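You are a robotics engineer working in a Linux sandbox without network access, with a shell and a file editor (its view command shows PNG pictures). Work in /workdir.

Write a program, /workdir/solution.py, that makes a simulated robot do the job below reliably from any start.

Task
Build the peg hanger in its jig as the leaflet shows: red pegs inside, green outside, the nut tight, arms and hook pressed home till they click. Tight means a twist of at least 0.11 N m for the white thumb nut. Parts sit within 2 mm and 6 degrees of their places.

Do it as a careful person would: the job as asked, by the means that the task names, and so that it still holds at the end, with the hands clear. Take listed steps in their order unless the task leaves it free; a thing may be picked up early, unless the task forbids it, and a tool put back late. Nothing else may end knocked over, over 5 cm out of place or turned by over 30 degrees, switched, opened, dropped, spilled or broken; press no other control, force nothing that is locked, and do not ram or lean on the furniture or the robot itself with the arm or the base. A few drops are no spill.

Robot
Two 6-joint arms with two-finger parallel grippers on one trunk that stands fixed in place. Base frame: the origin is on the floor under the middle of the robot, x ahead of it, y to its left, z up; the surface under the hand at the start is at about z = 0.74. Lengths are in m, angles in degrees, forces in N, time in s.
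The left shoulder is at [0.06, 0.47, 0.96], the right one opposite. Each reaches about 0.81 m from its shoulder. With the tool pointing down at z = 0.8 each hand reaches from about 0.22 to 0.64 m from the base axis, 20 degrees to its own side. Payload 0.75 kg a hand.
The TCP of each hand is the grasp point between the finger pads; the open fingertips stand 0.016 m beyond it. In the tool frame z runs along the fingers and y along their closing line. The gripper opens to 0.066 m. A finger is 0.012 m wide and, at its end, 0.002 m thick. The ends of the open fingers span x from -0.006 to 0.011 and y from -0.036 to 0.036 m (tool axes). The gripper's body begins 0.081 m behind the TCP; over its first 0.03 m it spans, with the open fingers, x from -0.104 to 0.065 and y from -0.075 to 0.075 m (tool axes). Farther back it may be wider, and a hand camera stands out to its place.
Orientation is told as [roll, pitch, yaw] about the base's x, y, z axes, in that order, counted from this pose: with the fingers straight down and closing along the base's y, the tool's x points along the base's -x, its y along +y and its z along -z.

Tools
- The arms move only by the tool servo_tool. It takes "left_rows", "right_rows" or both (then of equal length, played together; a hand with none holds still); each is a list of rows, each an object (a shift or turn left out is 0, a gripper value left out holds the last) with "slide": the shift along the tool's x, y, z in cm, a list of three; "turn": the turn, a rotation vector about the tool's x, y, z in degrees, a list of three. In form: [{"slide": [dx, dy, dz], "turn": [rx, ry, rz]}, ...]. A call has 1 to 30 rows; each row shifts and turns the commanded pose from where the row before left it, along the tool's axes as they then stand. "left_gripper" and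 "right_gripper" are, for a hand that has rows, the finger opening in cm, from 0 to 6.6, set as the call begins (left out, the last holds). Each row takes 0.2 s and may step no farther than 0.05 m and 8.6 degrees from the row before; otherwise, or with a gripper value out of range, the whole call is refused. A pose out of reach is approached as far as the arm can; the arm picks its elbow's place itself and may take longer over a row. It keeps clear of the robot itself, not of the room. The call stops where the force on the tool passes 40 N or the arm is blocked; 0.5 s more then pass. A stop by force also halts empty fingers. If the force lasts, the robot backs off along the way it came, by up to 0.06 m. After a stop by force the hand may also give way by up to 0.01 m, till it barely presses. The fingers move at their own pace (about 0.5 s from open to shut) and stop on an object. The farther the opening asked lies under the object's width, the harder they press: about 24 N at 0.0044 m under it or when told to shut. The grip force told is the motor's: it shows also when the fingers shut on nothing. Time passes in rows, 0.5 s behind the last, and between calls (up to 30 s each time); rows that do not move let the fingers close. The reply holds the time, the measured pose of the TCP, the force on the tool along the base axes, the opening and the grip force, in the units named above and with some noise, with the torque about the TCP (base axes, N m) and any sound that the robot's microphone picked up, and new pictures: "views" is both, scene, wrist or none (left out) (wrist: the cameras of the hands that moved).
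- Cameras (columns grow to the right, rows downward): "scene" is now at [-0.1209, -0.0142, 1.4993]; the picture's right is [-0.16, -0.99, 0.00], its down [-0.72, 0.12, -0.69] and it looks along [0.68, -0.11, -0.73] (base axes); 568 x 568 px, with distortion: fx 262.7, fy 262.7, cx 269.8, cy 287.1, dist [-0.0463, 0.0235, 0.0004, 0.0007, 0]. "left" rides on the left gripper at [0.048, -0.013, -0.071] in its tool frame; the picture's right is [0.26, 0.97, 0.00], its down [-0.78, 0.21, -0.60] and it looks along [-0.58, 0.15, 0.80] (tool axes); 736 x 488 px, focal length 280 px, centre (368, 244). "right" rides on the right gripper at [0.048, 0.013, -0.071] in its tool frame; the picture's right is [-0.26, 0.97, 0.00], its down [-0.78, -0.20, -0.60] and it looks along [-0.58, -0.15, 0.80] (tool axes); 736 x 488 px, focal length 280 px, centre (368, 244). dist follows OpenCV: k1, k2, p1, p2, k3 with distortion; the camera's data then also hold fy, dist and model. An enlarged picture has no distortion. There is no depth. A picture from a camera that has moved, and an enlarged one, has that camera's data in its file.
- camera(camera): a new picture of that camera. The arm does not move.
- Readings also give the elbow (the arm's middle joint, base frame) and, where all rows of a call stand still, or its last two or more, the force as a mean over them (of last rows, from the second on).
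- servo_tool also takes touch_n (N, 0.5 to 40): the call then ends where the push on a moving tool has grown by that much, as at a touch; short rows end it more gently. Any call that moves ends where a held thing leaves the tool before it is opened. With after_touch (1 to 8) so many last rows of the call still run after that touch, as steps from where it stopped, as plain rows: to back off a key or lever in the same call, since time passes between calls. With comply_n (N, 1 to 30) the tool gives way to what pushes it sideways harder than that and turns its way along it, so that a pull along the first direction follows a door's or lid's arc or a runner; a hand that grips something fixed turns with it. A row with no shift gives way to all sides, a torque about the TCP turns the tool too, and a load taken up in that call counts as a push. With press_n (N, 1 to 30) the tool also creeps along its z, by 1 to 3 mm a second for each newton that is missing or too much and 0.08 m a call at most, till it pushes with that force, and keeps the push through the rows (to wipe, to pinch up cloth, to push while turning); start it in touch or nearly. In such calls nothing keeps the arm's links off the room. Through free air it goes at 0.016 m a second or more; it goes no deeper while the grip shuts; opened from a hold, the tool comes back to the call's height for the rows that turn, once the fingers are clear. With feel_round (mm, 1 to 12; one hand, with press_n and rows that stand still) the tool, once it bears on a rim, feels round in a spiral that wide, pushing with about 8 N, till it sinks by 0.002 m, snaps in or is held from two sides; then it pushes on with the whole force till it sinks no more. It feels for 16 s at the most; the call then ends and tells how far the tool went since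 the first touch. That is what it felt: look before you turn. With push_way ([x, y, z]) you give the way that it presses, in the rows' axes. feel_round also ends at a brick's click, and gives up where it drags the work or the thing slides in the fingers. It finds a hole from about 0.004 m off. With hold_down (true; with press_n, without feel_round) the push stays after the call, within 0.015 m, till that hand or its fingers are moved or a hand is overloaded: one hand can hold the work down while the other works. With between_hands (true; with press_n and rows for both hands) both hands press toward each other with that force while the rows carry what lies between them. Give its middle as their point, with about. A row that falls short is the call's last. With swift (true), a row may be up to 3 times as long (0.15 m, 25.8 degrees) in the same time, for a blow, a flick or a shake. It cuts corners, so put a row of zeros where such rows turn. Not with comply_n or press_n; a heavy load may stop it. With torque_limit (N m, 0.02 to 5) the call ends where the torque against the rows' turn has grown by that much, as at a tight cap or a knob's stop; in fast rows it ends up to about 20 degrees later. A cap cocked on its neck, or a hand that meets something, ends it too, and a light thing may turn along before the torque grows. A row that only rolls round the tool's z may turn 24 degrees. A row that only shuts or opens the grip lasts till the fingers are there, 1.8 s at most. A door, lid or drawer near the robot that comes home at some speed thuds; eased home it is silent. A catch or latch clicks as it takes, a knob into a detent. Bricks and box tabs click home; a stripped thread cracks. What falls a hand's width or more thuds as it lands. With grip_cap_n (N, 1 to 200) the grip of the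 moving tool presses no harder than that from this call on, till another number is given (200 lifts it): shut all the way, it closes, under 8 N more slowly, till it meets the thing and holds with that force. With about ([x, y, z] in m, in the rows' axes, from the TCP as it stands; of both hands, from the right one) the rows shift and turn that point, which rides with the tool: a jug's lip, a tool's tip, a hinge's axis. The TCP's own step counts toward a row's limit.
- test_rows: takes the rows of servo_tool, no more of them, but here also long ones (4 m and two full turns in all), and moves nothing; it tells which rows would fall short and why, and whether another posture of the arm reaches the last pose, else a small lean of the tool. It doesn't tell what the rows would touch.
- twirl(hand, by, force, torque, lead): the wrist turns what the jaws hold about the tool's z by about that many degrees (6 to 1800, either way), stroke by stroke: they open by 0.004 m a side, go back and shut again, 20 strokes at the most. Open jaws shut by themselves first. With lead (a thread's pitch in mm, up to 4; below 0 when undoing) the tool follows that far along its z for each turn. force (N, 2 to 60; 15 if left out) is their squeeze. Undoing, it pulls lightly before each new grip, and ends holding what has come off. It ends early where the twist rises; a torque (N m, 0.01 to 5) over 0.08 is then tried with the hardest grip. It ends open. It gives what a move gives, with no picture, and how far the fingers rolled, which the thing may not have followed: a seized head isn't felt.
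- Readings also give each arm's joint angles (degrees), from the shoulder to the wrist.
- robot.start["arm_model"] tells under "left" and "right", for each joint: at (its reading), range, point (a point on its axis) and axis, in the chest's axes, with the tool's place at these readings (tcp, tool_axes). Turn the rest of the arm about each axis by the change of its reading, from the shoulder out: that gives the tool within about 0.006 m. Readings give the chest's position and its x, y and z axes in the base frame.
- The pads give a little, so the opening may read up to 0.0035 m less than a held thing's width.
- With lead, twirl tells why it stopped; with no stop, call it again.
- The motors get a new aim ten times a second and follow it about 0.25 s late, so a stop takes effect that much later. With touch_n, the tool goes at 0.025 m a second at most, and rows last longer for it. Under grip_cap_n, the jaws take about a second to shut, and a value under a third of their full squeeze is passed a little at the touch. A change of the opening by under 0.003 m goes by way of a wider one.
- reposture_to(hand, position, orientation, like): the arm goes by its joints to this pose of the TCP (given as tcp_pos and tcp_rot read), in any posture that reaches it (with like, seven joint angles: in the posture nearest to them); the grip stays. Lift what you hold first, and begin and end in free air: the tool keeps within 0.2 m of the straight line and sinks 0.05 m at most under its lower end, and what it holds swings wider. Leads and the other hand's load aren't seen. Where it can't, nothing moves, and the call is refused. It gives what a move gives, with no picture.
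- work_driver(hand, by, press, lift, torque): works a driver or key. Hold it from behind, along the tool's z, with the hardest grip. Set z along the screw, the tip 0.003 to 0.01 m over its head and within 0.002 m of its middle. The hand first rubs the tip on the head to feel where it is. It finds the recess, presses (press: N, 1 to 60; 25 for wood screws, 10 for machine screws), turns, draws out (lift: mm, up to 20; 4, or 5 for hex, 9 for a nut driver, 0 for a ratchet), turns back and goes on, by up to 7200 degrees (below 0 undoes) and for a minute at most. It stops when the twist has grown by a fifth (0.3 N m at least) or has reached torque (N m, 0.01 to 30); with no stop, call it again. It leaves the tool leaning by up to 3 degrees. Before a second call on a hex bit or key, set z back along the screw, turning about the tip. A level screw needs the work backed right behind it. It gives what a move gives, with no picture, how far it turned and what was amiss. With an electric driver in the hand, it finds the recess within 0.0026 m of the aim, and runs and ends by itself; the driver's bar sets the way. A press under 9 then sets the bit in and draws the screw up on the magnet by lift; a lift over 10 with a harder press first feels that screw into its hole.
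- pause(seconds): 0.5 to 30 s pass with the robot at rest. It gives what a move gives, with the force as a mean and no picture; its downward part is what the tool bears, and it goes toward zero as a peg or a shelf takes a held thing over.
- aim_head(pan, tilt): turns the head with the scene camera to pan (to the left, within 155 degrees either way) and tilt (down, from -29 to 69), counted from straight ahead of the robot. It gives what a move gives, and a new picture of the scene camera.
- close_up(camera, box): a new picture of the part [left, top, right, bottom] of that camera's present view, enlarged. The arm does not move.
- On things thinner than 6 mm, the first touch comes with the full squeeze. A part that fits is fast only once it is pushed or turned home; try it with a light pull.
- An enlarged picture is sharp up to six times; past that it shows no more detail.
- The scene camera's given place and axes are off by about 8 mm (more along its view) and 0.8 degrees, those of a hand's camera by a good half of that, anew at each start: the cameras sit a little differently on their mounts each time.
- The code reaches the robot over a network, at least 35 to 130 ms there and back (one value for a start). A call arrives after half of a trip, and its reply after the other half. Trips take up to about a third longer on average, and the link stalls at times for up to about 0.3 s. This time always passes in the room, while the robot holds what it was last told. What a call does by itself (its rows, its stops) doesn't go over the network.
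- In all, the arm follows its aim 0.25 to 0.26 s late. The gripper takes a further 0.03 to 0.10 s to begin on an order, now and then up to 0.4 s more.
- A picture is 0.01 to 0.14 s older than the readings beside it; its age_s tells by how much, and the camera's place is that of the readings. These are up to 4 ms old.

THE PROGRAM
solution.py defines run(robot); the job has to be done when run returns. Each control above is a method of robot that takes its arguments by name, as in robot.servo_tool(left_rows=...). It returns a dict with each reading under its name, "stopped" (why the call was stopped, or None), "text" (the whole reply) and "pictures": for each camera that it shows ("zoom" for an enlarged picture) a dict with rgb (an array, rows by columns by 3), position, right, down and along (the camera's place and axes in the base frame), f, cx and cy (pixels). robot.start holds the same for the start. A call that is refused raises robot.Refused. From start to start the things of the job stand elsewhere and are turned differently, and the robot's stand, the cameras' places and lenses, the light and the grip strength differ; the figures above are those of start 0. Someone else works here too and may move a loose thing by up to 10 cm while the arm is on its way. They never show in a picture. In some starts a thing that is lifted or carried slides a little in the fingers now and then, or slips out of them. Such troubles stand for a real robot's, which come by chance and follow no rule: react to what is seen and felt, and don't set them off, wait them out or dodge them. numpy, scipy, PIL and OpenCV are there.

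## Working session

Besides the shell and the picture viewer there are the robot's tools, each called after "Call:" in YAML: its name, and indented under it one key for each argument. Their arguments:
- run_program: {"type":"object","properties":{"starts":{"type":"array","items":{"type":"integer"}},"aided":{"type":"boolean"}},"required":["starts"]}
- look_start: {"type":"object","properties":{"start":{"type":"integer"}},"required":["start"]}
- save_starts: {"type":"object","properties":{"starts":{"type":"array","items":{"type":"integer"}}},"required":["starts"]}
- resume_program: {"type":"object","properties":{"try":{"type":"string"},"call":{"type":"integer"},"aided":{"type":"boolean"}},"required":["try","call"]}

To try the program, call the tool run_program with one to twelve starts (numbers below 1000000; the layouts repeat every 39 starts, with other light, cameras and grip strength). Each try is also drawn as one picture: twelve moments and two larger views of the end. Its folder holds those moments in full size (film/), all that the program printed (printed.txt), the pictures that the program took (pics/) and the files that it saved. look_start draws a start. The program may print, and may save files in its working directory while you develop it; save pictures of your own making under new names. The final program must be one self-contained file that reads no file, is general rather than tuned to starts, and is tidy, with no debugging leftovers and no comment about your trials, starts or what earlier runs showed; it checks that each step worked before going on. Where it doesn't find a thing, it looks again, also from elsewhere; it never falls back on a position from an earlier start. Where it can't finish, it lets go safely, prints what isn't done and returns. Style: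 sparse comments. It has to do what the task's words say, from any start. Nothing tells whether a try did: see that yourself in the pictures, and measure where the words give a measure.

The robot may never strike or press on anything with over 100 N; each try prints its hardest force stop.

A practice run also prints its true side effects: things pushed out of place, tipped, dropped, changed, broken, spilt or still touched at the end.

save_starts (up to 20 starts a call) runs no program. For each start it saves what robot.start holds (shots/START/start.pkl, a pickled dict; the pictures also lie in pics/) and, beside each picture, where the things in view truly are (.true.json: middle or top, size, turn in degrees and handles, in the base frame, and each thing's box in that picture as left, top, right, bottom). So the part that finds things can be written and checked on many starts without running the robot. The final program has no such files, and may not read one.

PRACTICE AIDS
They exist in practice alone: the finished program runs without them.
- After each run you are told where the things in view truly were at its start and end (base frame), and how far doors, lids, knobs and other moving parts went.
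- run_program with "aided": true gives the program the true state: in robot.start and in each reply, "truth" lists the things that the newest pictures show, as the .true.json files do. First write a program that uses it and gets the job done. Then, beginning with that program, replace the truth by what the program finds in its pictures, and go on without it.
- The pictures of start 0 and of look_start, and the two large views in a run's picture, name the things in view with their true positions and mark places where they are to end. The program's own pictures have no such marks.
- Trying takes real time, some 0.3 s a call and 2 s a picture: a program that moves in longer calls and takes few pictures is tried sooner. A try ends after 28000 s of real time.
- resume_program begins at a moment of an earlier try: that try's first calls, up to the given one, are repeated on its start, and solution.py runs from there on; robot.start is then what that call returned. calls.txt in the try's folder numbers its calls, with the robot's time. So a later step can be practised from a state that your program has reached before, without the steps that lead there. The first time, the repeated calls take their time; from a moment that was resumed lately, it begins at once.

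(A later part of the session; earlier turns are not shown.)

View /workdir/tmp/a.png

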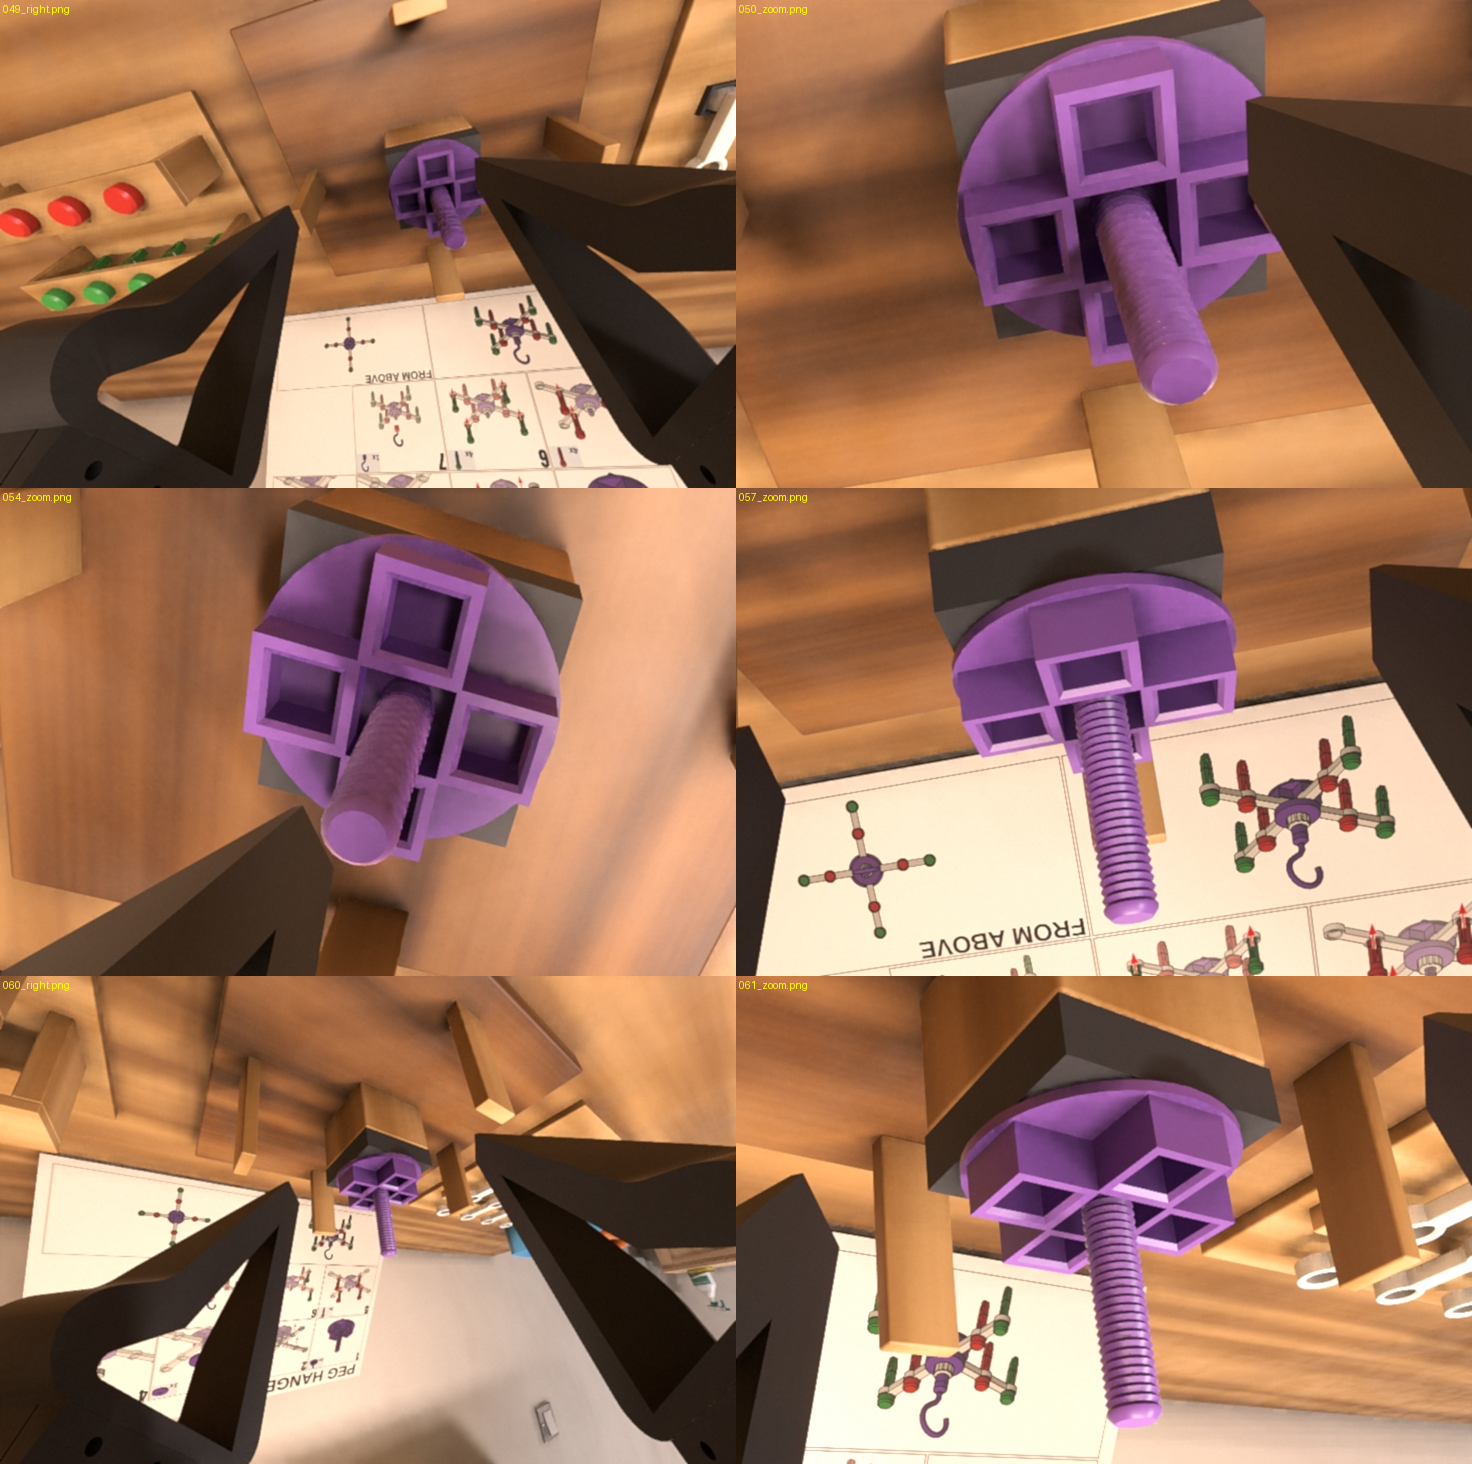

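View /workdir/tmp/b.png

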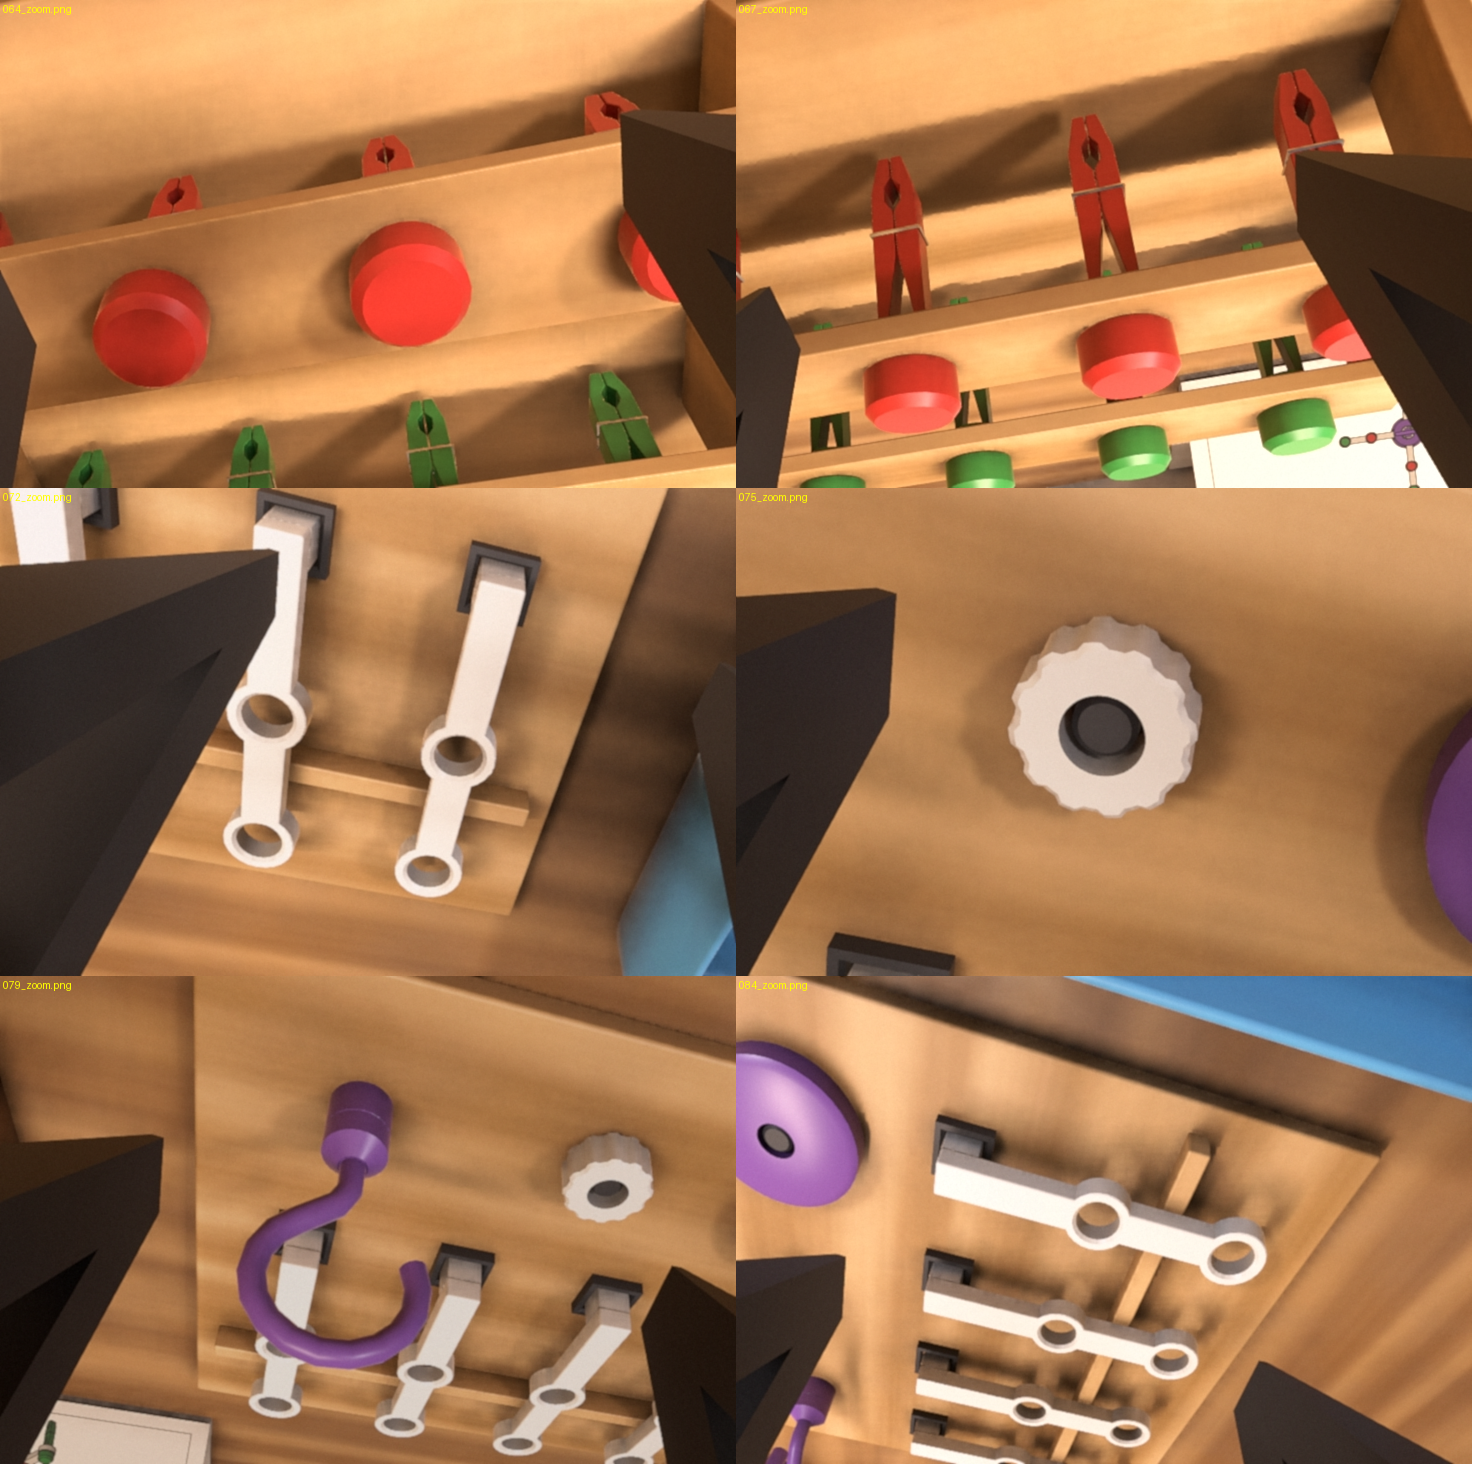

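View /workdir/tmp/c.png

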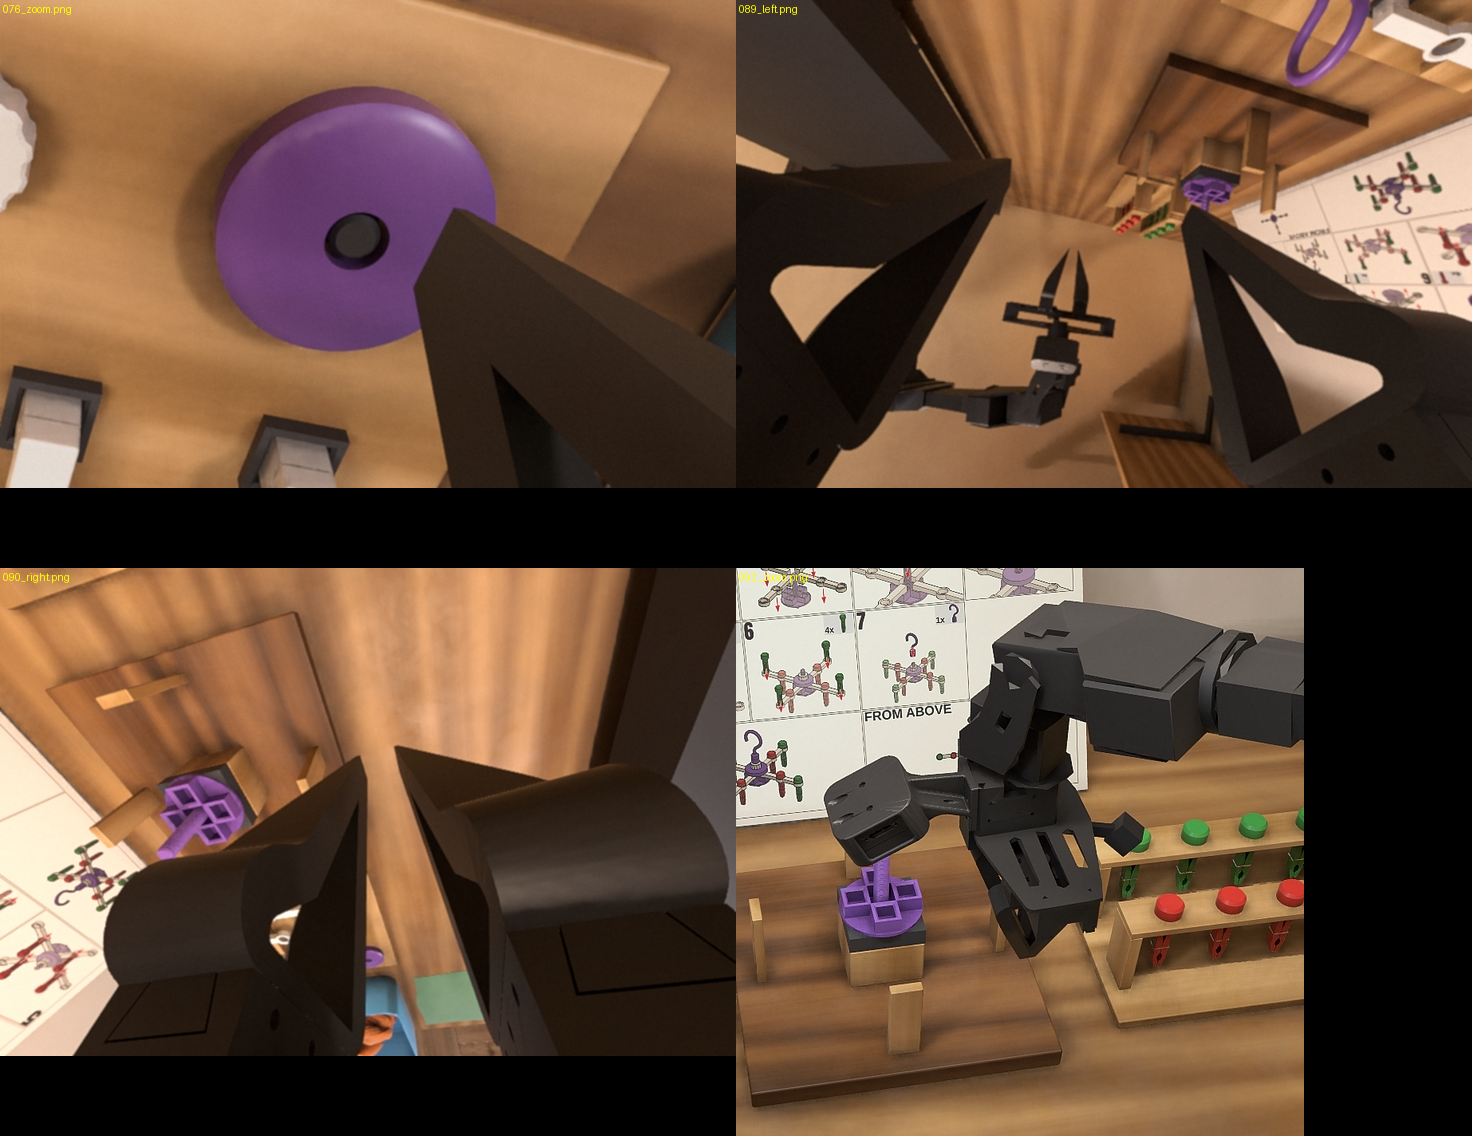

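```bash
cd /workdir/dev; cat > kin.py <<'EOF'
import numpy as np
from scipy.spatial.transform import Rotation as Rot
R0 = np.diag([-1., 1., -1.])
def mat(R, p):
    T = np.eye(4); T[:3,:3] = R; T[:3,3] = p; return T
def rpy(r): return Rot.from_euler('xyz', r, degrees=True).as_matrix() @ R0
J = [0,1,3,4,5,6]
class Chain:
    def __init__(s, m, chest=(0,0,0.96)):
        s.at = np.radians(np.array(m['at'])[J]); s.pt = np.array(m['point'])[J]+chest
        s.ax = np.array(m['axis'])[J]; s.ax /= np.linalg.norm(s.ax,axis=1)[:,None]
        U,_,V = np.linalg.svd(np.array(m['tool_axes']).T)
        s.T = mat(U@V, np.array(m['tcp'])+chest)
    def fk(s, q, jac=False):
        A = np.eye(4); ax=[]; pt=[]
        for i in range(6):
            ax.append(A[:3,:3]@s.ax[i]); pt.append(A[:3,:3]@s.pt[i]+A[:3,3])
            R = Rot.from_rotvec(s.ax[i]*(q[i]-s.at[i])).as_matrix()
            A = A @ mat(R, s.pt[i]-R@s.pt[i])
        T = A @ s.T
        if not jac: return T
        ax=np.array(ax); pt=np.array(pt)
        return T, np.vstack([np.cross(ax, T[:3,3]-pt).T, ax.T])
    def ik(s, T, q):
        q=np.array(q,float)
        for i in range(20):
            M,Jm = s.fk(q,True)
            e = np.r_[T[:3,3]-M[:3,3], Rot.from_matrix(T[:3,:3]@M[:3,:3].T).as_rotvec()]
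            if np.abs(e).max()<1e-7: break
            q += np.linalg.solve(Jm.T@Jm+1e-8*np.eye(6), Jm.T@e)
        return q
EOF
cat > an1.py <<'EOF'
import pickle,sys
from kin import *
np.set_printoptions(precision=2,suppress=True,linewidth=200)
L=pickle.load(open(sys.argv[1]+'/log.pkl','rb'))
S=pickle.load(open('../shots/%s/start.pkl'%sys.argv[1].split('start')[-1],'rb'))
C={h:Chain(S['arm_model'][h],S['chest position']) for h in('left','right')}
for e in L:
    if e['name']!='servo_tool': continue
    h='left' if 'left_rows' in e['kw'] else 'right'
    r=e['reply']; q=np.radians(np.array(r[h+'_joint angles'])[J])
    M=mat(rpy(r[h+'_tcp_rot']),r[h+'_tcp_pos'])
    qm=C[h].ik(M,q); qc=C[h].ik(e['cmd'][h],q)
    print(e['n'],h[0],np.degrees(qm),'ik-read',np.degrees(qm-q),'cmd-meas',np.degrees(qc-qm))
EOF
python3 an1.py ../runs/003_start0
```

```text
1 r [-31.06   2.17  95.93  -0.03  83.69 -30.89] ik-read [-0.06 -0.03  0.03 -0.03 -0.01  0.01] cmd-meas [ 0.02  0.03 -0.02  0.   -0.01  0.02]
2 r [-31.06   2.17  95.93  -0.03  83.69 -30.89] ik-read [-0.06 -0.03  0.03 -0.03 -0.01  0.01] cmd-meas [ 0.02  0.03 -0.02  0.   -0.01  0.02]
3 r [29.34 18.26 81.79 -0.81 80.8  29.23] ik-read [-0.06  0.06 -0.01 -0.01 -0.    0.03] cmd-meas [ 0.07  0.18 -1.37  0.83  0.39  0.13]
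4 r [29.36 18.36 81.51 -0.85 80.88 29.36] ik-read [-0.04 -0.04  0.01 -0.05 -0.02  0.06] cmd-meas [ 0.04  0.08 -1.09  0.87  0.3  -0.  ]
5 r [29.38 18.37 81.5  -0.85 80.89 29.37] ik-read [-0.02 -0.03 -0.   -0.05 -0.01  0.07] cmd-meas [ 0.03  0.07 -1.08  0.87  0.3  -0.01]
6 r [29.36 18.57 81.21 -0.85 80.98 29.36] ik-read [-0.04 -0.03  0.11 -0.05 -0.02  0.06] cmd-meas [-0.02  0.05 -1.05  0.87  0.29 -0.06]
7 r [29.36 18.79 80.87 -0.85 81.1  29.35] ik-read [-0.04 -0.01  0.07 -0.05 -0.    0.05] cmd-meas [-0.08  0.   -0.97  0.87  0.26 -0.12]
8 r [29.32 19.05 80.29 -0.8  81.5  29.3 ] ik-read [-0.08  0.05 -0.11 -0.    0.1   0.  ] cmd-meas [-0.11 -0.09 -0.66  0.82 -0.05 -0.13]
9 r [29.34 19.39 79.92 -0.8  81.54 29.32] ik-read [-0.06 -0.01  0.02 -0.    0.04  0.02] cmd-meas [-0.19 -0.25 -0.55  0.82  0.   -0.21]
10 r [29.33 19.51 79.56 -0.8  81.78 29.31] ik-read [-0.07  0.01 -0.04 -0.    0.08  0.01] cmd-meas [-0.24 -0.2  -0.45  0.82 -0.14 -0.26]
11 r [29.32 19.58 79.49 -0.8  81.77 29.3 ] ik-read [-0.08 -0.02 -0.01 -0.    0.07  0.  ] cmd-meas [-0.29 -0.1  -0.65  0.82 -0.05 -0.31]
12 r [29.33 19.55 79.53 -0.85 81.67 29.32] ik-read [-0.07 -0.05  0.03 -0.05 -0.03  0.02] cmd-meas [-0.24 -0.24 -0.43  0.87 -0.04 -0.27]
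13 r [29.36 19.61 79.5  -0.85 81.64 29.35] ik-read [-0.04  0.01  0.   -0.05  0.04  0.05] cmd-meas [-0.2  -0.48 -0.13  0.87 -0.1  -0.24]
14 r [29.35 19.61 79.58 -0.85 81.57 29.34] ik-read [-0.05  0.01 -0.02 -0.05  0.07  0.04] cmd-meas [-0.13 -0.65  0.06  0.87 -0.12 -0.16]
15 r [29.33 19.57 79.83 -0.8  81.44 29.31] ik-read [-0.07 -0.03  0.03 -0.   -0.06  0.01] cmd-meas [-0.05 -0.79  0.07  0.82 -0.08 -0.08]
16 r [29.33 19.56 80.15 -0.79 81.36 29.41] ik-read [-0.07 -0.04  0.05  0.01 -0.04  0.01] cmd-meas [ 0.01 -0.94  0.01  0.81 -0.09 -0.11]
17 r [29.31 19.55 80.56 -0.83 81.09 29.4 ] ik-read [-0.09 -0.05  0.06 -0.03 -0.11 -0.  ] cmd-meas [ 0.1  -1.11 -0.14  0.85  0.09 -0.04]
18 r [29.34 19.62 80.5  -0.87 81.22 29.43] ik-read [-0.06  0.02 -0.1  -0.07  0.02  0.03] cmd-meas [ 0.18 -1.08 -0.23  0.89  0.01  0.04]
19 r [29.38 19.61 80.51 -0.87 81.22 29.58] ik-read [-0.02  0.11 -0.09 -0.07  0.02 -0.12] cmd-meas [ 0.24 -0.98 -0.38  0.88  0.06  0.01]
20 r [29.48 19.52 80.59 -0.91 81.14 29.69] ik-read [-0.02  0.02 -0.01 -0.11 -0.06 -0.01] cmd-meas [ 0.25 -0.79 -0.61  0.93  0.19  0.01]
21 r [29.62 19.52 80.6  -0.86 81.23 29.81] ik-read [-0.08  0.02  0.1  -0.06  0.03 -0.09] cmd-meas [ 0.23 -0.68 -0.77  0.88  0.15 -0.01]
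22 r [29.7  19.48 80.64 -0.86 81.23 29.9 ] ik-read [ 0.   -0.02  0.14 -0.06 -0.07 -0.  ] cmd-meas [ 0.25 -0.54 -0.97  0.88  0.21  0.02]
23 r [29.88 19.53 80.5  -0.85 81.32 30.07] ik-read [-0.02  0.03  0.1  -0.05 -0.08 -0.03] cmd-meas [ 0.18 -0.5  -0.97  0.87  0.17 -0.05]
24 r [29.89 19.54 80.45 -0.85 81.36 30.08] ik-read [-0.11  0.04  0.05  0.05 -0.04 -0.02] cmd-meas [ 0.06 -0.61 -0.78  0.87  0.07 -0.17]
25 r [29.91 19.54 80.42 -0.85 81.38 30.1 ] ik-read [-0.09  0.04  0.02  0.05 -0.02 -0.  ] cmd-meas [-0.06 -0.71 -0.6   0.87 -0.   -0.29]
26 r [29.9  19.56 80.4  -0.85 81.39 30.09] ik-read [-0.1   0.06 -0.    0.05 -0.01 -0.01] cmd-meas [-0.16 -0.83 -0.42  0.87 -0.06 -0.4 ]
27 r [29.88 19.51 80.46 -0.82 81.25 30.07] ik-read [-0.12  0.01  0.06  0.08 -0.05 -0.03] cmd-meas [-0.26 -0.87 -0.33  0.84  0.03 -0.48]
28 r [29.87 19.54 80.41 -0.82 81.26 29.96] ik-read [-0.03  0.04  0.01  0.08 -0.04 -0.04] cmd-meas [-0.35 -1.   -0.13  0.84 -0.03 -0.48]
29 r [29.87 19.49 80.41 -0.87 81.23 29.87] ik-read [-0.03 -0.01  0.01  0.03  0.03 -0.03] cmd-meas [-0.47 -1.05  0.02  0.89 -0.05 -0.5 ]
30 r [29.85 19.47 80.45 -0.87 81.2  29.84] ik-read [-0.05 -0.03  0.05  0.03  0.   -0.06] cmd-meas [-0.44 -1.06 -0.18  0.89  0.16 -0.48]
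31 r [29.87 19.51 80.43 -0.9  81.55 29.86] ik-read [-0.03  0.01  0.03  0.   -0.05 -0.04] cmd-meas [-0.46 -1.13 -0.3   0.91 -0.01 -0.5 ]
32 r [29.86 19.5  80.41 -0.89 81.57 29.96] ik-read [-0.04  0.    0.01  0.01 -0.03  0.06] cmd-meas [-0.46 -1.15 -0.43  0.91  0.14 -0.6 ]
33 r [29.81 19.38 80.56 -0.88 81.76 29.9 ] ik-read [-0.09 -0.02  0.16  0.02 -0.04 -0.  ] cmd-meas [-0.41 -1.06 -0.73  0.9   0.13 -0.54]
34 r [29.81 19.41 80.48 -0.87 82.04 29.88] ik-read [ 0.01  0.01  0.08  0.03  0.04 -0.02] cmd-meas [-0.4  -1.12 -0.8   0.89  0.03 -0.52]
35 r [29.83 19.35 80.54 -0.92 81.96 29.91] ik-read [ 0.03 -0.05  0.14 -0.02 -0.04  0.01] cmd-meas [-0.42 -1.08 -1.01  0.94  0.29 -0.55]
36 r [29.8  19.36 80.48 -0.83 81.95 29.87] ik-read [-0.   -0.04  0.08  0.07 -0.05 -0.03] cmd-meas [-0.39 -1.07 -0.8   0.85  0.12 -0.51]
37 r [29.81 19.36 80.46 -0.88 81.89 29.9 ] ik-read [ 0.01 -0.04  0.06  0.02 -0.11 -0.  ] cmd-meas [-0.41 -1.04 -0.64  0.9   0.01 -0.54]
38 r [29.83 19.36 80.44 -0.84 81.77 29.91] ik-read [ 0.03 -0.04  0.04  0.06 -0.03  0.01] cmd-meas [-0.43 -1.01 -0.46  0.86 -0.06 -0.55]
39 r [29.78 19.36 80.42 -0.86 81.57 29.87] ik-read [-0.02 -0.04  0.02  0.04 -0.13 -0.03] cmd-meas [-0.38 -0.98 -0.29  0.88 -0.03 -0.51]
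40 r [29.81 19.37 80.4  -0.91 81.49 29.9 ] ik-read [ 0.01 -0.03  0.   -0.01 -0.11  0.  ] cmd-meas [-0.4  -0.96 -0.13  0.93 -0.13 -0.54]
41 r [29.79 19.36 80.41 -0.87 81.35 29.88] ik-read [-0.01 -0.04  0.01  0.03 -0.05 -0.02] cmd-meas [-0.38 -0.92  0.01  0.89 -0.17 -0.52]
42 r [33.17 40.55 54.82 -0.85 85.72 33.2 ] ik-read [-0.03 -0.05  0.02  0.05  0.02 -0.  ] cmd-meas [ 0.5   0.35 -2.23  0.87  0.83  0.43]
45 r [ 32.94  46.44  46.42  -1.22  87.8  -87.14] ik-read [-0.06  0.04 -0.08 -0.02 -0.   -0.04] cmd-meas [-0.39 -0.23 -0.71  1.17  0.28 -0.35]
48 r [ 50.01  21.33 101.34 -42.06  42.47  77.51] ik-read [ 0.01 -0.07  0.04 -0.06 -0.03  0.11] cmd-meas [ 0.29 -0.98 -0.1   1.03 -0.28 -0.1 ]
51 r [ 27.21  14.17 112.91  24.04  22.42 -38.09] ik-read [ 0.01  0.07  0.01 -0.16  0.02  0.21] cmd-meas [-0.04 -1.01 -0.35  2.76  0.47 -1.67]
54 r [  5.99  16.1  100.15  -0.92  63.58   5.86] ik-read [-0.01 -0.    0.05 -0.02 -0.02  0.06] cmd-meas [-0.44  0.39 -0.7   0.92  0.53 -0.35]
57 r [  8.22   3.09 139.15 -46.68   7.4   53.48] ik-read [-0.08  0.09  0.05 -0.58 -0.    0.58] cmd-meas [  0.99  -0.44   2.43 -30.88  -2.01  31.55]
60 r [39.11 15.22 91.11 -0.31 75.38 38.74] ik-read [ 0.01  0.02  0.11  0.09 -0.02 -0.06] cmd-meas [ 1.03 -1.    1.44  0.34 -2.12  1.35]
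61 l [25.28 40.89 63.96  0.14 75.68 25.  ] ik-read [-0.02 -0.01 -0.04  0.04 -0.02 -0.  ] cmd-meas [ 0.32  0.32 -0.32 -0.12 -0.49  0.55]
64 l [35.79 34.66 77.02  0.02 69.21 35.23] ik-read [-0.01  0.06 -0.08  0.02  0.01 -0.07] cmd-meas [ 0.15 -1.35  0.86  0.   -0.37  0.65]
68 l [ 56.9   28.54  85.71 -25.77  55.49  69.39] ik-read [-0.    0.04  0.01 -0.07 -0.01  0.09] cmd-meas [-0.14 -1.2   0.16  0.34 -0.23 -0.14]
71 l [38.49 17.93 88.68 -0.62 73.92 38.72] ik-read [-0.01  0.03 -0.02 -0.02 -0.08 -0.08] cmd-meas [-0.04 -0.84 -0.37  0.65  0.71 -0.32]
72 l [  8.6   42.87  55.39  19.99  79.37 -84.11] ik-read [-0.    0.07 -0.01 -0.01  0.07  0.09] cmd-meas [ 0.03  0.36 -0.93  0.06  0.45 -0.45]
75 l [ 33.44  11.24 105.46  51.14  48.48 -86.75] ik-read [-0.06  0.04 -0.04  0.04  0.08 -0.05] cmd-meas [-0.3  -0.74  0.34  0.79  0.23 -0.72]
77 r [ 39.22  15.84  90.03  -0.16  76.07 -50.46] ik-read [ 0.02 -0.06  0.03 -0.06 -0.03  0.04] cmd-meas [ 0.92 -1.61  2.52  0.11 -2.82  0.58]
```

```bash
cd /workdir/dev; cat > an1.py <<'EOF'
import pickle,sys
from kin import *
np.set_printoptions(precision=2,suppress=True,linewidth=200)
L=pickle.load(open(sys.argv[1]+'/log.pkl','rb'))
S=pickle.load(open('../shots/%s/start.pkl'%sys.argv[1].split('start')[-1],'rb'))
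C={h:Chain(S['arm_model'][h],S['chest position']) for h in('left','right')}
for e in L:
    if e['name']!='servo_tool': continue
    h='left' if 'left_rows' in e['kw'] else 'right'
    r=e['reply']; q=np.radians(np.array(r[h+'_joint angles'])[J])
    M=mat(rpy(r[h+'_tcp_rot']),r[h+'_tcp_pos'])
    qm=C[h].ik(M,q); qc=C[h].ik(e['cmd'][h],q)
    _,Jm=C[h].fk(qm,True)
    tau=-Jm.T@np.r_[r[h+'_ft_force'],r[h+'_ft_torque']]
    print(e['n'],h[0],np.degrees(qm),'cmd-meas',np.degrees(qc-qm),'tau',tau)
EOF
python3 an1.py ../runs/003_start0; python3 -c "
import pickle
L=pickle.load(open('../runs/003_start0/log.pkl','rb'))
for n in (3,6,57,60,77): print(n, {k:v for k,v in L[n-1]['reply'].items() if k not in ('truth','pictures') and 'left' not in k and 'chest' not in k and k!='text'}); print([l for l in L[n-1]['reply']['text'].split('\n') if not l.startswith(('left_','right_','chest','head','time'))])
"
```

```text
1 r [-31.06   2.17  95.93  -0.03  83.69 -30.89] cmd-meas [ 0.02  0.03 -0.02  0.   -0.01  0.02] tau [-0.13 -0.1  -0.4  -0.12 -0.18  0.  ]
2 r [-31.06   2.17  95.93  -0.03  83.69 -30.89] cmd-meas [ 0.02  0.03 -0.02  0.   -0.01  0.02] tau [-0.19 -0.32 -0.87 -0.12 -0.39  0.02]
3 r [29.34 18.26 81.79 -0.81 80.8  29.23] cmd-meas [ 0.07  0.18 -1.37  0.83  0.39  0.13] tau [ 0.33 -0.21 -1.39  0.12 -0.96  0.02]
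4 r [29.36 18.36 81.51 -0.85 80.88 29.36] cmd-meas [ 0.04  0.08 -1.09  0.87  0.3  -0.  ] tau [ 0.07 -0.23 -1.71  0.03 -1.13  0.05]
5 r [29.38 18.37 81.5  -0.85 80.89 29.37] cmd-meas [ 0.03  0.07 -1.08  0.87  0.3  -0.01] tau [-0.28 -0.49 -1.72 -0.15 -1.03  0.06]
6 r [29.36 18.57 81.21 -0.85 80.98 29.36] cmd-meas [-0.02  0.05 -1.05  0.87  0.29 -0.06] tau [-0.11 -0.41 -1.8  -0.08 -1.15  0.02]
7 r [29.36 18.79 80.87 -0.85 81.1  29.35] cmd-meas [-0.08  0.   -0.97  0.87  0.26 -0.12] tau [ 0.04 -0.77 -1.91  0.01 -1.04  0.04]
8 r [29.32 19.05 80.29 -0.8  81.5  29.3 ] cmd-meas [-0.11 -0.09 -0.66  0.82 -0.05 -0.13] tau [-0.16 -0.91 -2.14 -0.16 -1.17  0.01]
9 r [29.34 19.39 79.92 -0.8  81.54 29.32] cmd-meas [-0.19 -0.25 -0.55  0.82  0.   -0.21] tau [ 0.08 -0.53 -1.84 -0.03 -1.11 -0.05]
10 r [29.33 19.51 79.56 -0.8  81.78 29.31] cmd-meas [-0.24 -0.2  -0.45  0.82 -0.14 -0.26] tau [-0.27 -0.52 -1.98 -0.19 -1.27  0.01]
11 r [29.32 19.58 79.49 -0.8  81.77 29.3 ] cmd-meas [-0.29 -0.1  -0.65  0.82 -0.05 -0.31] tau [ 0.06 -0.25 -1.87 -0.02 -1.29 -0.03]
12 r [29.33 19.55 79.53 -0.85 81.67 29.32] cmd-meas [-0.24 -0.24 -0.43  0.87 -0.04 -0.27] tau [ 0.27  0.39 -0.2   0.05 -0.39 -0.02]
13 r [29.36 19.61 79.5  -0.85 81.64 29.35] cmd-meas [-0.2  -0.48 -0.13  0.87 -0.1  -0.24] tau [ 0.25  0.28  0.12  0.1  -0.08  0.01]
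14 r [29.35 19.61 79.58 -0.85 81.57 29.34] cmd-meas [-0.13 -0.65  0.06  0.87 -0.12 -0.16] tau [-0.09  0.33  1.26 -0.04  0.76 -0.01]
15 r [29.33 19.57 79.83 -0.8  81.44 29.31] cmd-meas [-0.05 -0.79  0.07  0.82 -0.08 -0.08] tau [-0.02  0.61  1.41 -0.02  0.74  0.  ]
16 r [29.33 19.56 80.15 -0.79 81.36 29.41] cmd-meas [ 0.01 -0.94  0.01  0.81 -0.09 -0.11] tau [-0.22  0.42  1.4  -0.09  0.82  0.04]
17 r [29.31 19.55 80.56 -0.83 81.09 29.4 ] cmd-meas [ 0.1  -1.11 -0.14  0.85  0.09 -0.04] tau [0.21 0.26 1.8  0.12 1.2  0.05]
18 r [29.34 19.62 80.5  -0.87 81.22 29.43] cmd-meas [ 0.18 -1.08 -0.23  0.89  0.01  0.04] tau [ 0.02  0.35  1.3  -0.01  0.81  0.04]
19 r [29.38 19.61 80.51 -0.87 81.22 29.58] cmd-meas [ 0.24 -0.98 -0.38  0.88  0.06  0.01] tau [ 0.2  -0.29  0.31  0.08  0.42  0.06]
20 r [29.48 19.52 80.59 -0.91 81.14 29.69] cmd-meas [ 0.25 -0.79 -0.61  0.93  0.19  0.01] tau [ 0.19 -0.11  0.02  0.09  0.09  0.04]
21 r [29.62 19.52 80.6  -0.86 81.23 29.81] cmd-meas [ 0.23 -0.68 -0.77  0.88  0.15 -0.01] tau [ 0.1  -0.76 -0.82  0.06 -0.25  0.05]
22 r [29.7  19.48 80.64 -0.86 81.23 29.9 ] cmd-meas [ 0.25 -0.54 -0.97  0.88  0.21  0.02] tau [ 0.08 -0.56 -0.91  0.03 -0.38  0.09]
23 r [29.88 19.53 80.5  -0.85 81.32 30.07] cmd-meas [ 0.18 -0.5  -0.97  0.87  0.17 -0.05] tau [-0.02 -0.83 -1.54 -0.02 -0.71  0.05]
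24 r [29.89 19.54 80.45 -0.85 81.36 30.08] cmd-meas [ 0.06 -0.61 -0.78  0.87  0.07 -0.17] tau [ 0.38 -0.82 -0.99  0.16 -0.4   0.02]
25 r [29.91 19.54 80.42 -0.85 81.38 30.1 ] cmd-meas [-0.06 -0.71 -0.6   0.87 -0.   -0.29] tau [ 0.46 -0.3  -0.07  0.23  0.11  0.01]
26 r [29.9  19.56 80.4  -0.85 81.39 30.09] cmd-meas [-0.16 -0.83 -0.42  0.87 -0.06 -0.4 ] tau [ 0.16 -0.38 -0.67  0.01 -0.35  0.  ]
27 r [29.88 19.51 80.46 -0.82 81.25 30.07] cmd-meas [-0.26 -0.87 -0.33  0.84  0.03 -0.48] tau [ 0.24 -0.18  0.48  0.06  0.44 -0.07]
28 r [29.87 19.54 80.41 -0.82 81.26 29.96] cmd-meas [-0.35 -1.   -0.13  0.84 -0.03 -0.48] tau [-0.14  0.44  1.12 -0.14  0.6  -0.1 ]
29 r [29.87 19.49 80.41 -0.87 81.23 29.87] cmd-meas [-0.47 -1.05  0.02  0.89 -0.05 -0.5 ] tau [-0.55  0.22  1.46 -0.28  0.99 -0.05]
30 r [29.85 19.47 80.45 -0.87 81.2  29.84] cmd-meas [-0.44 -1.06 -0.18  0.89  0.16 -0.48] tau [-0.63  0.06  1.47 -0.32  1.1  -0.03]
31 r [29.87 19.51 80.43 -0.9  81.55 29.86] cmd-meas [-0.46 -1.13 -0.3   0.91 -0.01 -0.5 ] tau [ 0.02 -0.58  0.47 -0.05  0.69 -0.03]
32 r [29.86 19.5  80.41 -0.89 81.57 29.96] cmd-meas [-0.46 -1.15 -0.43  0.91  0.14 -0.6 ] tau [-0.43 -0.28  0.51 -0.23  0.58 -0.05]
33 r [29.81 19.38 80.56 -0.88 81.76 29.9 ] cmd-meas [-0.41 -1.06 -0.73  0.9   0.13 -0.54] tau [ 0.08 -0.52  0.   -0.05  0.29 -0.07]
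34 r [29.81 19.41 80.48 -0.87 82.04 29.88] cmd-meas [-0.4  -1.12 -0.8   0.89  0.03 -0.52] tau [-0.42 -1.25 -0.63 -0.29  0.19 -0.08]
35 r [29.83 19.35 80.54 -0.92 81.96 29.91] cmd-meas [-0.42 -1.08 -1.01  0.94  0.29 -0.55] tau [ 0.12 -0.99 -0.46  0.02  0.18 -0.01]
36 r [29.8  19.36 80.48 -0.83 81.95 29.87] cmd-meas [-0.39 -1.07 -0.8   0.85  0.12 -0.51] tau [ 0.18 -1.   -0.35  0.03  0.27 -0.06]
37 r [29.81 19.36 80.46 -0.88 81.89 29.9 ] cmd-meas [-0.41 -1.04 -0.64  0.9   0.01 -0.54] tau [-0.28 -0.3   0.06 -0.11  0.16 -0.02]
38 r [29.83 19.36 80.44 -0.84 81.77 29.91] cmd-meas [-0.43 -1.01 -0.46  0.86 -0.06 -0.55] tau [-0.24 -0.58 -0.4  -0.16 -0.04 -0.02]
39 r [29.78 19.36 80.42 -0.86 81.57 29.87] cmd-meas [-0.38 -0.98 -0.29  0.88 -0.03 -0.51] tau [-0.25  0.03  0.56 -0.15  0.39 -0.08]
40 r [29.81 19.37 80.4  -0.91 81.49 29.9 ] cmd-meas [-0.4  -0.96 -0.13  0.93 -0.13 -0.54] tau [ 0.09  0.17  0.33 -0.03  0.14 -0.07]
41 r [29.79 19.36 80.41 -0.87 81.35 29.88] cmd-meas [-0.38 -0.92  0.01  0.89 -0.17 -0.52] tau [ 0.11  0.01  0.21 -0.03  0.14 -0.05]
42 r [33.17 40.55 54.82 -0.85 85.72 33.2 ] cmd-meas [ 0.5   0.35 -2.23  0.87  0.83  0.43] tau [ 0.29 -0.42 -2.17  0.1  -1.88  0.05]
45 r [ 32.94  46.44  46.42  -1.22  87.8  -87.14] cmd-meas [-0.39 -0.23 -0.71  1.17  0.28 -0.35] tau [ 0.19 -0.82 -2.26  0.04 -1.9  -0.06]
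48 r [ 50.01  21.33 101.34 -42.06  42.47  77.51] cmd-meas [ 0.29 -0.98 -0.1   1.03 -0.28 -0.1 ] tau [ 0.1  -0.02  0.78  0.16  0.42  0.  ]
51 r [ 27.21  14.17 112.91  24.04  22.42 -38.09] cmd-meas [-0.04 -1.01 -0.35  2.76  0.47 -1.67] tau [-0.09 -0.59  0.45 -0.05  0.34 -0.01]
54 r [  5.99  16.1  100.15  -0.92  63.58   5.86] cmd-meas [-0.44  0.39 -0.7   0.92  0.53 -0.35] tau [ 0.26 -0.46 -1.47  0.12 -0.81  0.03]
57 r [  8.22   3.09 139.15 -46.68   7.4   53.48] cmd-meas [  0.99  -0.44   2.43 -30.88  -2.01  31.55] tau [0.12 0.01 1.53 0.08 0.42 0.01]
60 r [39.11 15.22 91.11 -0.31 75.38 38.74] cmd-meas [ 1.03 -1.    1.44  0.34 -2.12  1.35] tau [ 0.07 -0.52 -1.6   0.12 -0.9   0.07]
61 l [25.28 40.89 63.96  0.14 75.68 25.  ] cmd-meas [ 0.32  0.32 -0.32 -0.12 -0.49  0.55] tau [ 0.18 -0.57 -2.14  0.1  -1.61  0.05]
64 l [35.79 34.66 77.02  0.02 69.21 35.23] cmd-meas [ 0.15 -1.35  0.86  0.   -0.37  0.65] tau [ 0.11 -0.1   2.03  0.05  1.59  0.08]
68 l [ 56.9   28.54  85.71 -25.77  55.49  69.39] cmd-meas [-0.14 -1.2   0.16  0.34 -0.23 -0.14] tau [-0.56  0.04  1.83  0.18  1.27  0.07]
71 l [38.49 17.93 88.68 -0.62 73.92 38.72] cmd-meas [-0.04 -0.84 -0.37  0.65  0.71 -0.32] tau [-0.14 -0.35  0.97 -0.05  0.88 -0.09]
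72 l [  8.6   42.87  55.39  19.99  79.37 -84.11] cmd-meas [ 0.03  0.36 -0.93  0.06  0.45 -0.45] tau [-0.93 -0.93 -2.25  0.06 -1.69 -0.07]
75 l [ 33.44  11.24 105.46  51.14  48.48 -86.75] cmd-meas [-0.3  -0.74  0.34  0.79  0.23 -0.72] tau [ 0.47  0.19  1.52 -0.32  0.79 -0.02]
77 r [ 39.22  15.84  90.03  -0.16  76.07 -50.46] cmd-meas [ 0.92 -1.61  2.52  0.11 -2.82  0.58] tau [-0.12 -0.08 -0.5  -0.05 -0.34 -0.05]
3 {'stopped': None, 'time': 4.3, 'right_tcp_pos': [0.4476, -0.2552, 0.9744], 'right_tcp_rot': [-1.1, 0.3, 0.2], 'right_ft_force': [-3.8, -3.0, -0.6], 'right_ft_torque': [0.02, 0.02, 0.02], 'right_width': 0.0659, 'right_finger_force': 0.0, 'right_joint angles': [29.4, 18.2, 0.0, 81.8, -0.8, 80.8, 29.2], 'right_elbow': [0.191, -0.396, 1.2263], "right joints allow a turn about the tool's z of": [140.0, -200.0], 'head pan, tilt': [-9.3, 46.5]}
["right joints allow a turn about the tool's z of: [140.0, -200.0]"]
6 {'stopped': None, 'time': 6.5, 'right_tcp_pos': [0.4493, -0.2542, 0.975], 'right_tcp_rot': [-1.1, 0.2, 0.1], 'right_ft_force': [-5.3, -2.7, -1.2], 'right_ft_torque': [0.04, -0.02, 0.02], 'right_width': 0.0659, 'right_finger_force': 0.1, 'right_joint angles': [29.4, 18.6, 0.0, 81.1, -0.8, 81.0, 29.3], 'right_elbow': [0.1929, -0.3951, 1.2251], "right joints allow a turn about the tool's z of": [140.0, -200.0], 'head pan, tilt': [-9.3, 46.5]}
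["right joints allow a turn about the tool's z of: [140.0, -200.0]"]
57 {'stopped': None, 'time': 48.6, 'right_tcp_pos': [0.4257, -0.4359, 0.852], 'right_tcp_rot': [-0.8, -33.1, -0.2], 'right_ft_force': [4.8, 0.1, -1.4], 'right_ft_torque': [-0.01, -0.01, 0.01], 'right_width': 0.0659, 'right_finger_force': 0.1, 'right_joint angles': [8.3, 3.0, 0.0, 139.1, -46.1, 7.4, 52.9], 'right_elbow': [0.1349, -0.459, 1.2559], 'right hand out of reach, approached as far as the arm can': "row 5 (row 5: the arm can't take that pose from this posture; short by 0.004 m and 2.0 degrees)", "right joints allow a turn about the tool's z of": [120.0, -230.0], 'head pan, tilt': [-9.3, 46.5]}
["right hand out of reach, approached as far as the arm can: row 5 (row 5: the arm can't take that pose from this posture; short by 0.004 m and 2.0 degrees)", "right joints allow a turn about the tool's z of: [120.0, -230.0]"]
60 {'stopped': None, 'time': 50.7, 'right_tcp_pos': [0.3852, -0.2069, 0.95], 'right_tcp_rot': [-1.3, 1.1, 0.4], 'right_ft_force': [-3.3, -3.1, -1.1], 'right_ft_torque': [-0.04, -0.02, 0.07], 'right_width': 0.0659, 'right_finger_force': 0.0, 'right_joint angles': [39.1, 15.2, 0.0, 91.0, -0.4, 75.4, 38.8], 'right_elbow': [0.1661, -0.384, 1.2339], "right joints allow a turn about the tool's z of": [130.0, -210.0], 'head pan, tilt': [-9.3, 46.5]}
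["right joints allow a turn about the tool's z of: [130.0, -210.0]"]
77 {'stopped': None, 'time': 65.7, 'right_tcp_pos': [0.3864, -0.204, 0.9509], 'right_tcp_rot': [1.4, 1.3, 89.7], 'right_ft_force': [-1.5, -0.7, -0.1], 'right_ft_torque': [-0.05, -0.01, -0.05], 'right_width': 0.0122, 'right_finger_force': 0.0, 'right_joint angles': [39.2, 15.9, 0.0, 90.0, -0.1, 76.1, -50.5], 'right_elbow': [0.1681, -0.3818, 1.2318], "right joints allow a turn about the tool's z of": [220.0, -120.0], 'head pan, tilt': [-9.3, 46.5]}
["right joints allow a turn about the tool's z of: [220.0, -120.0]"]
```

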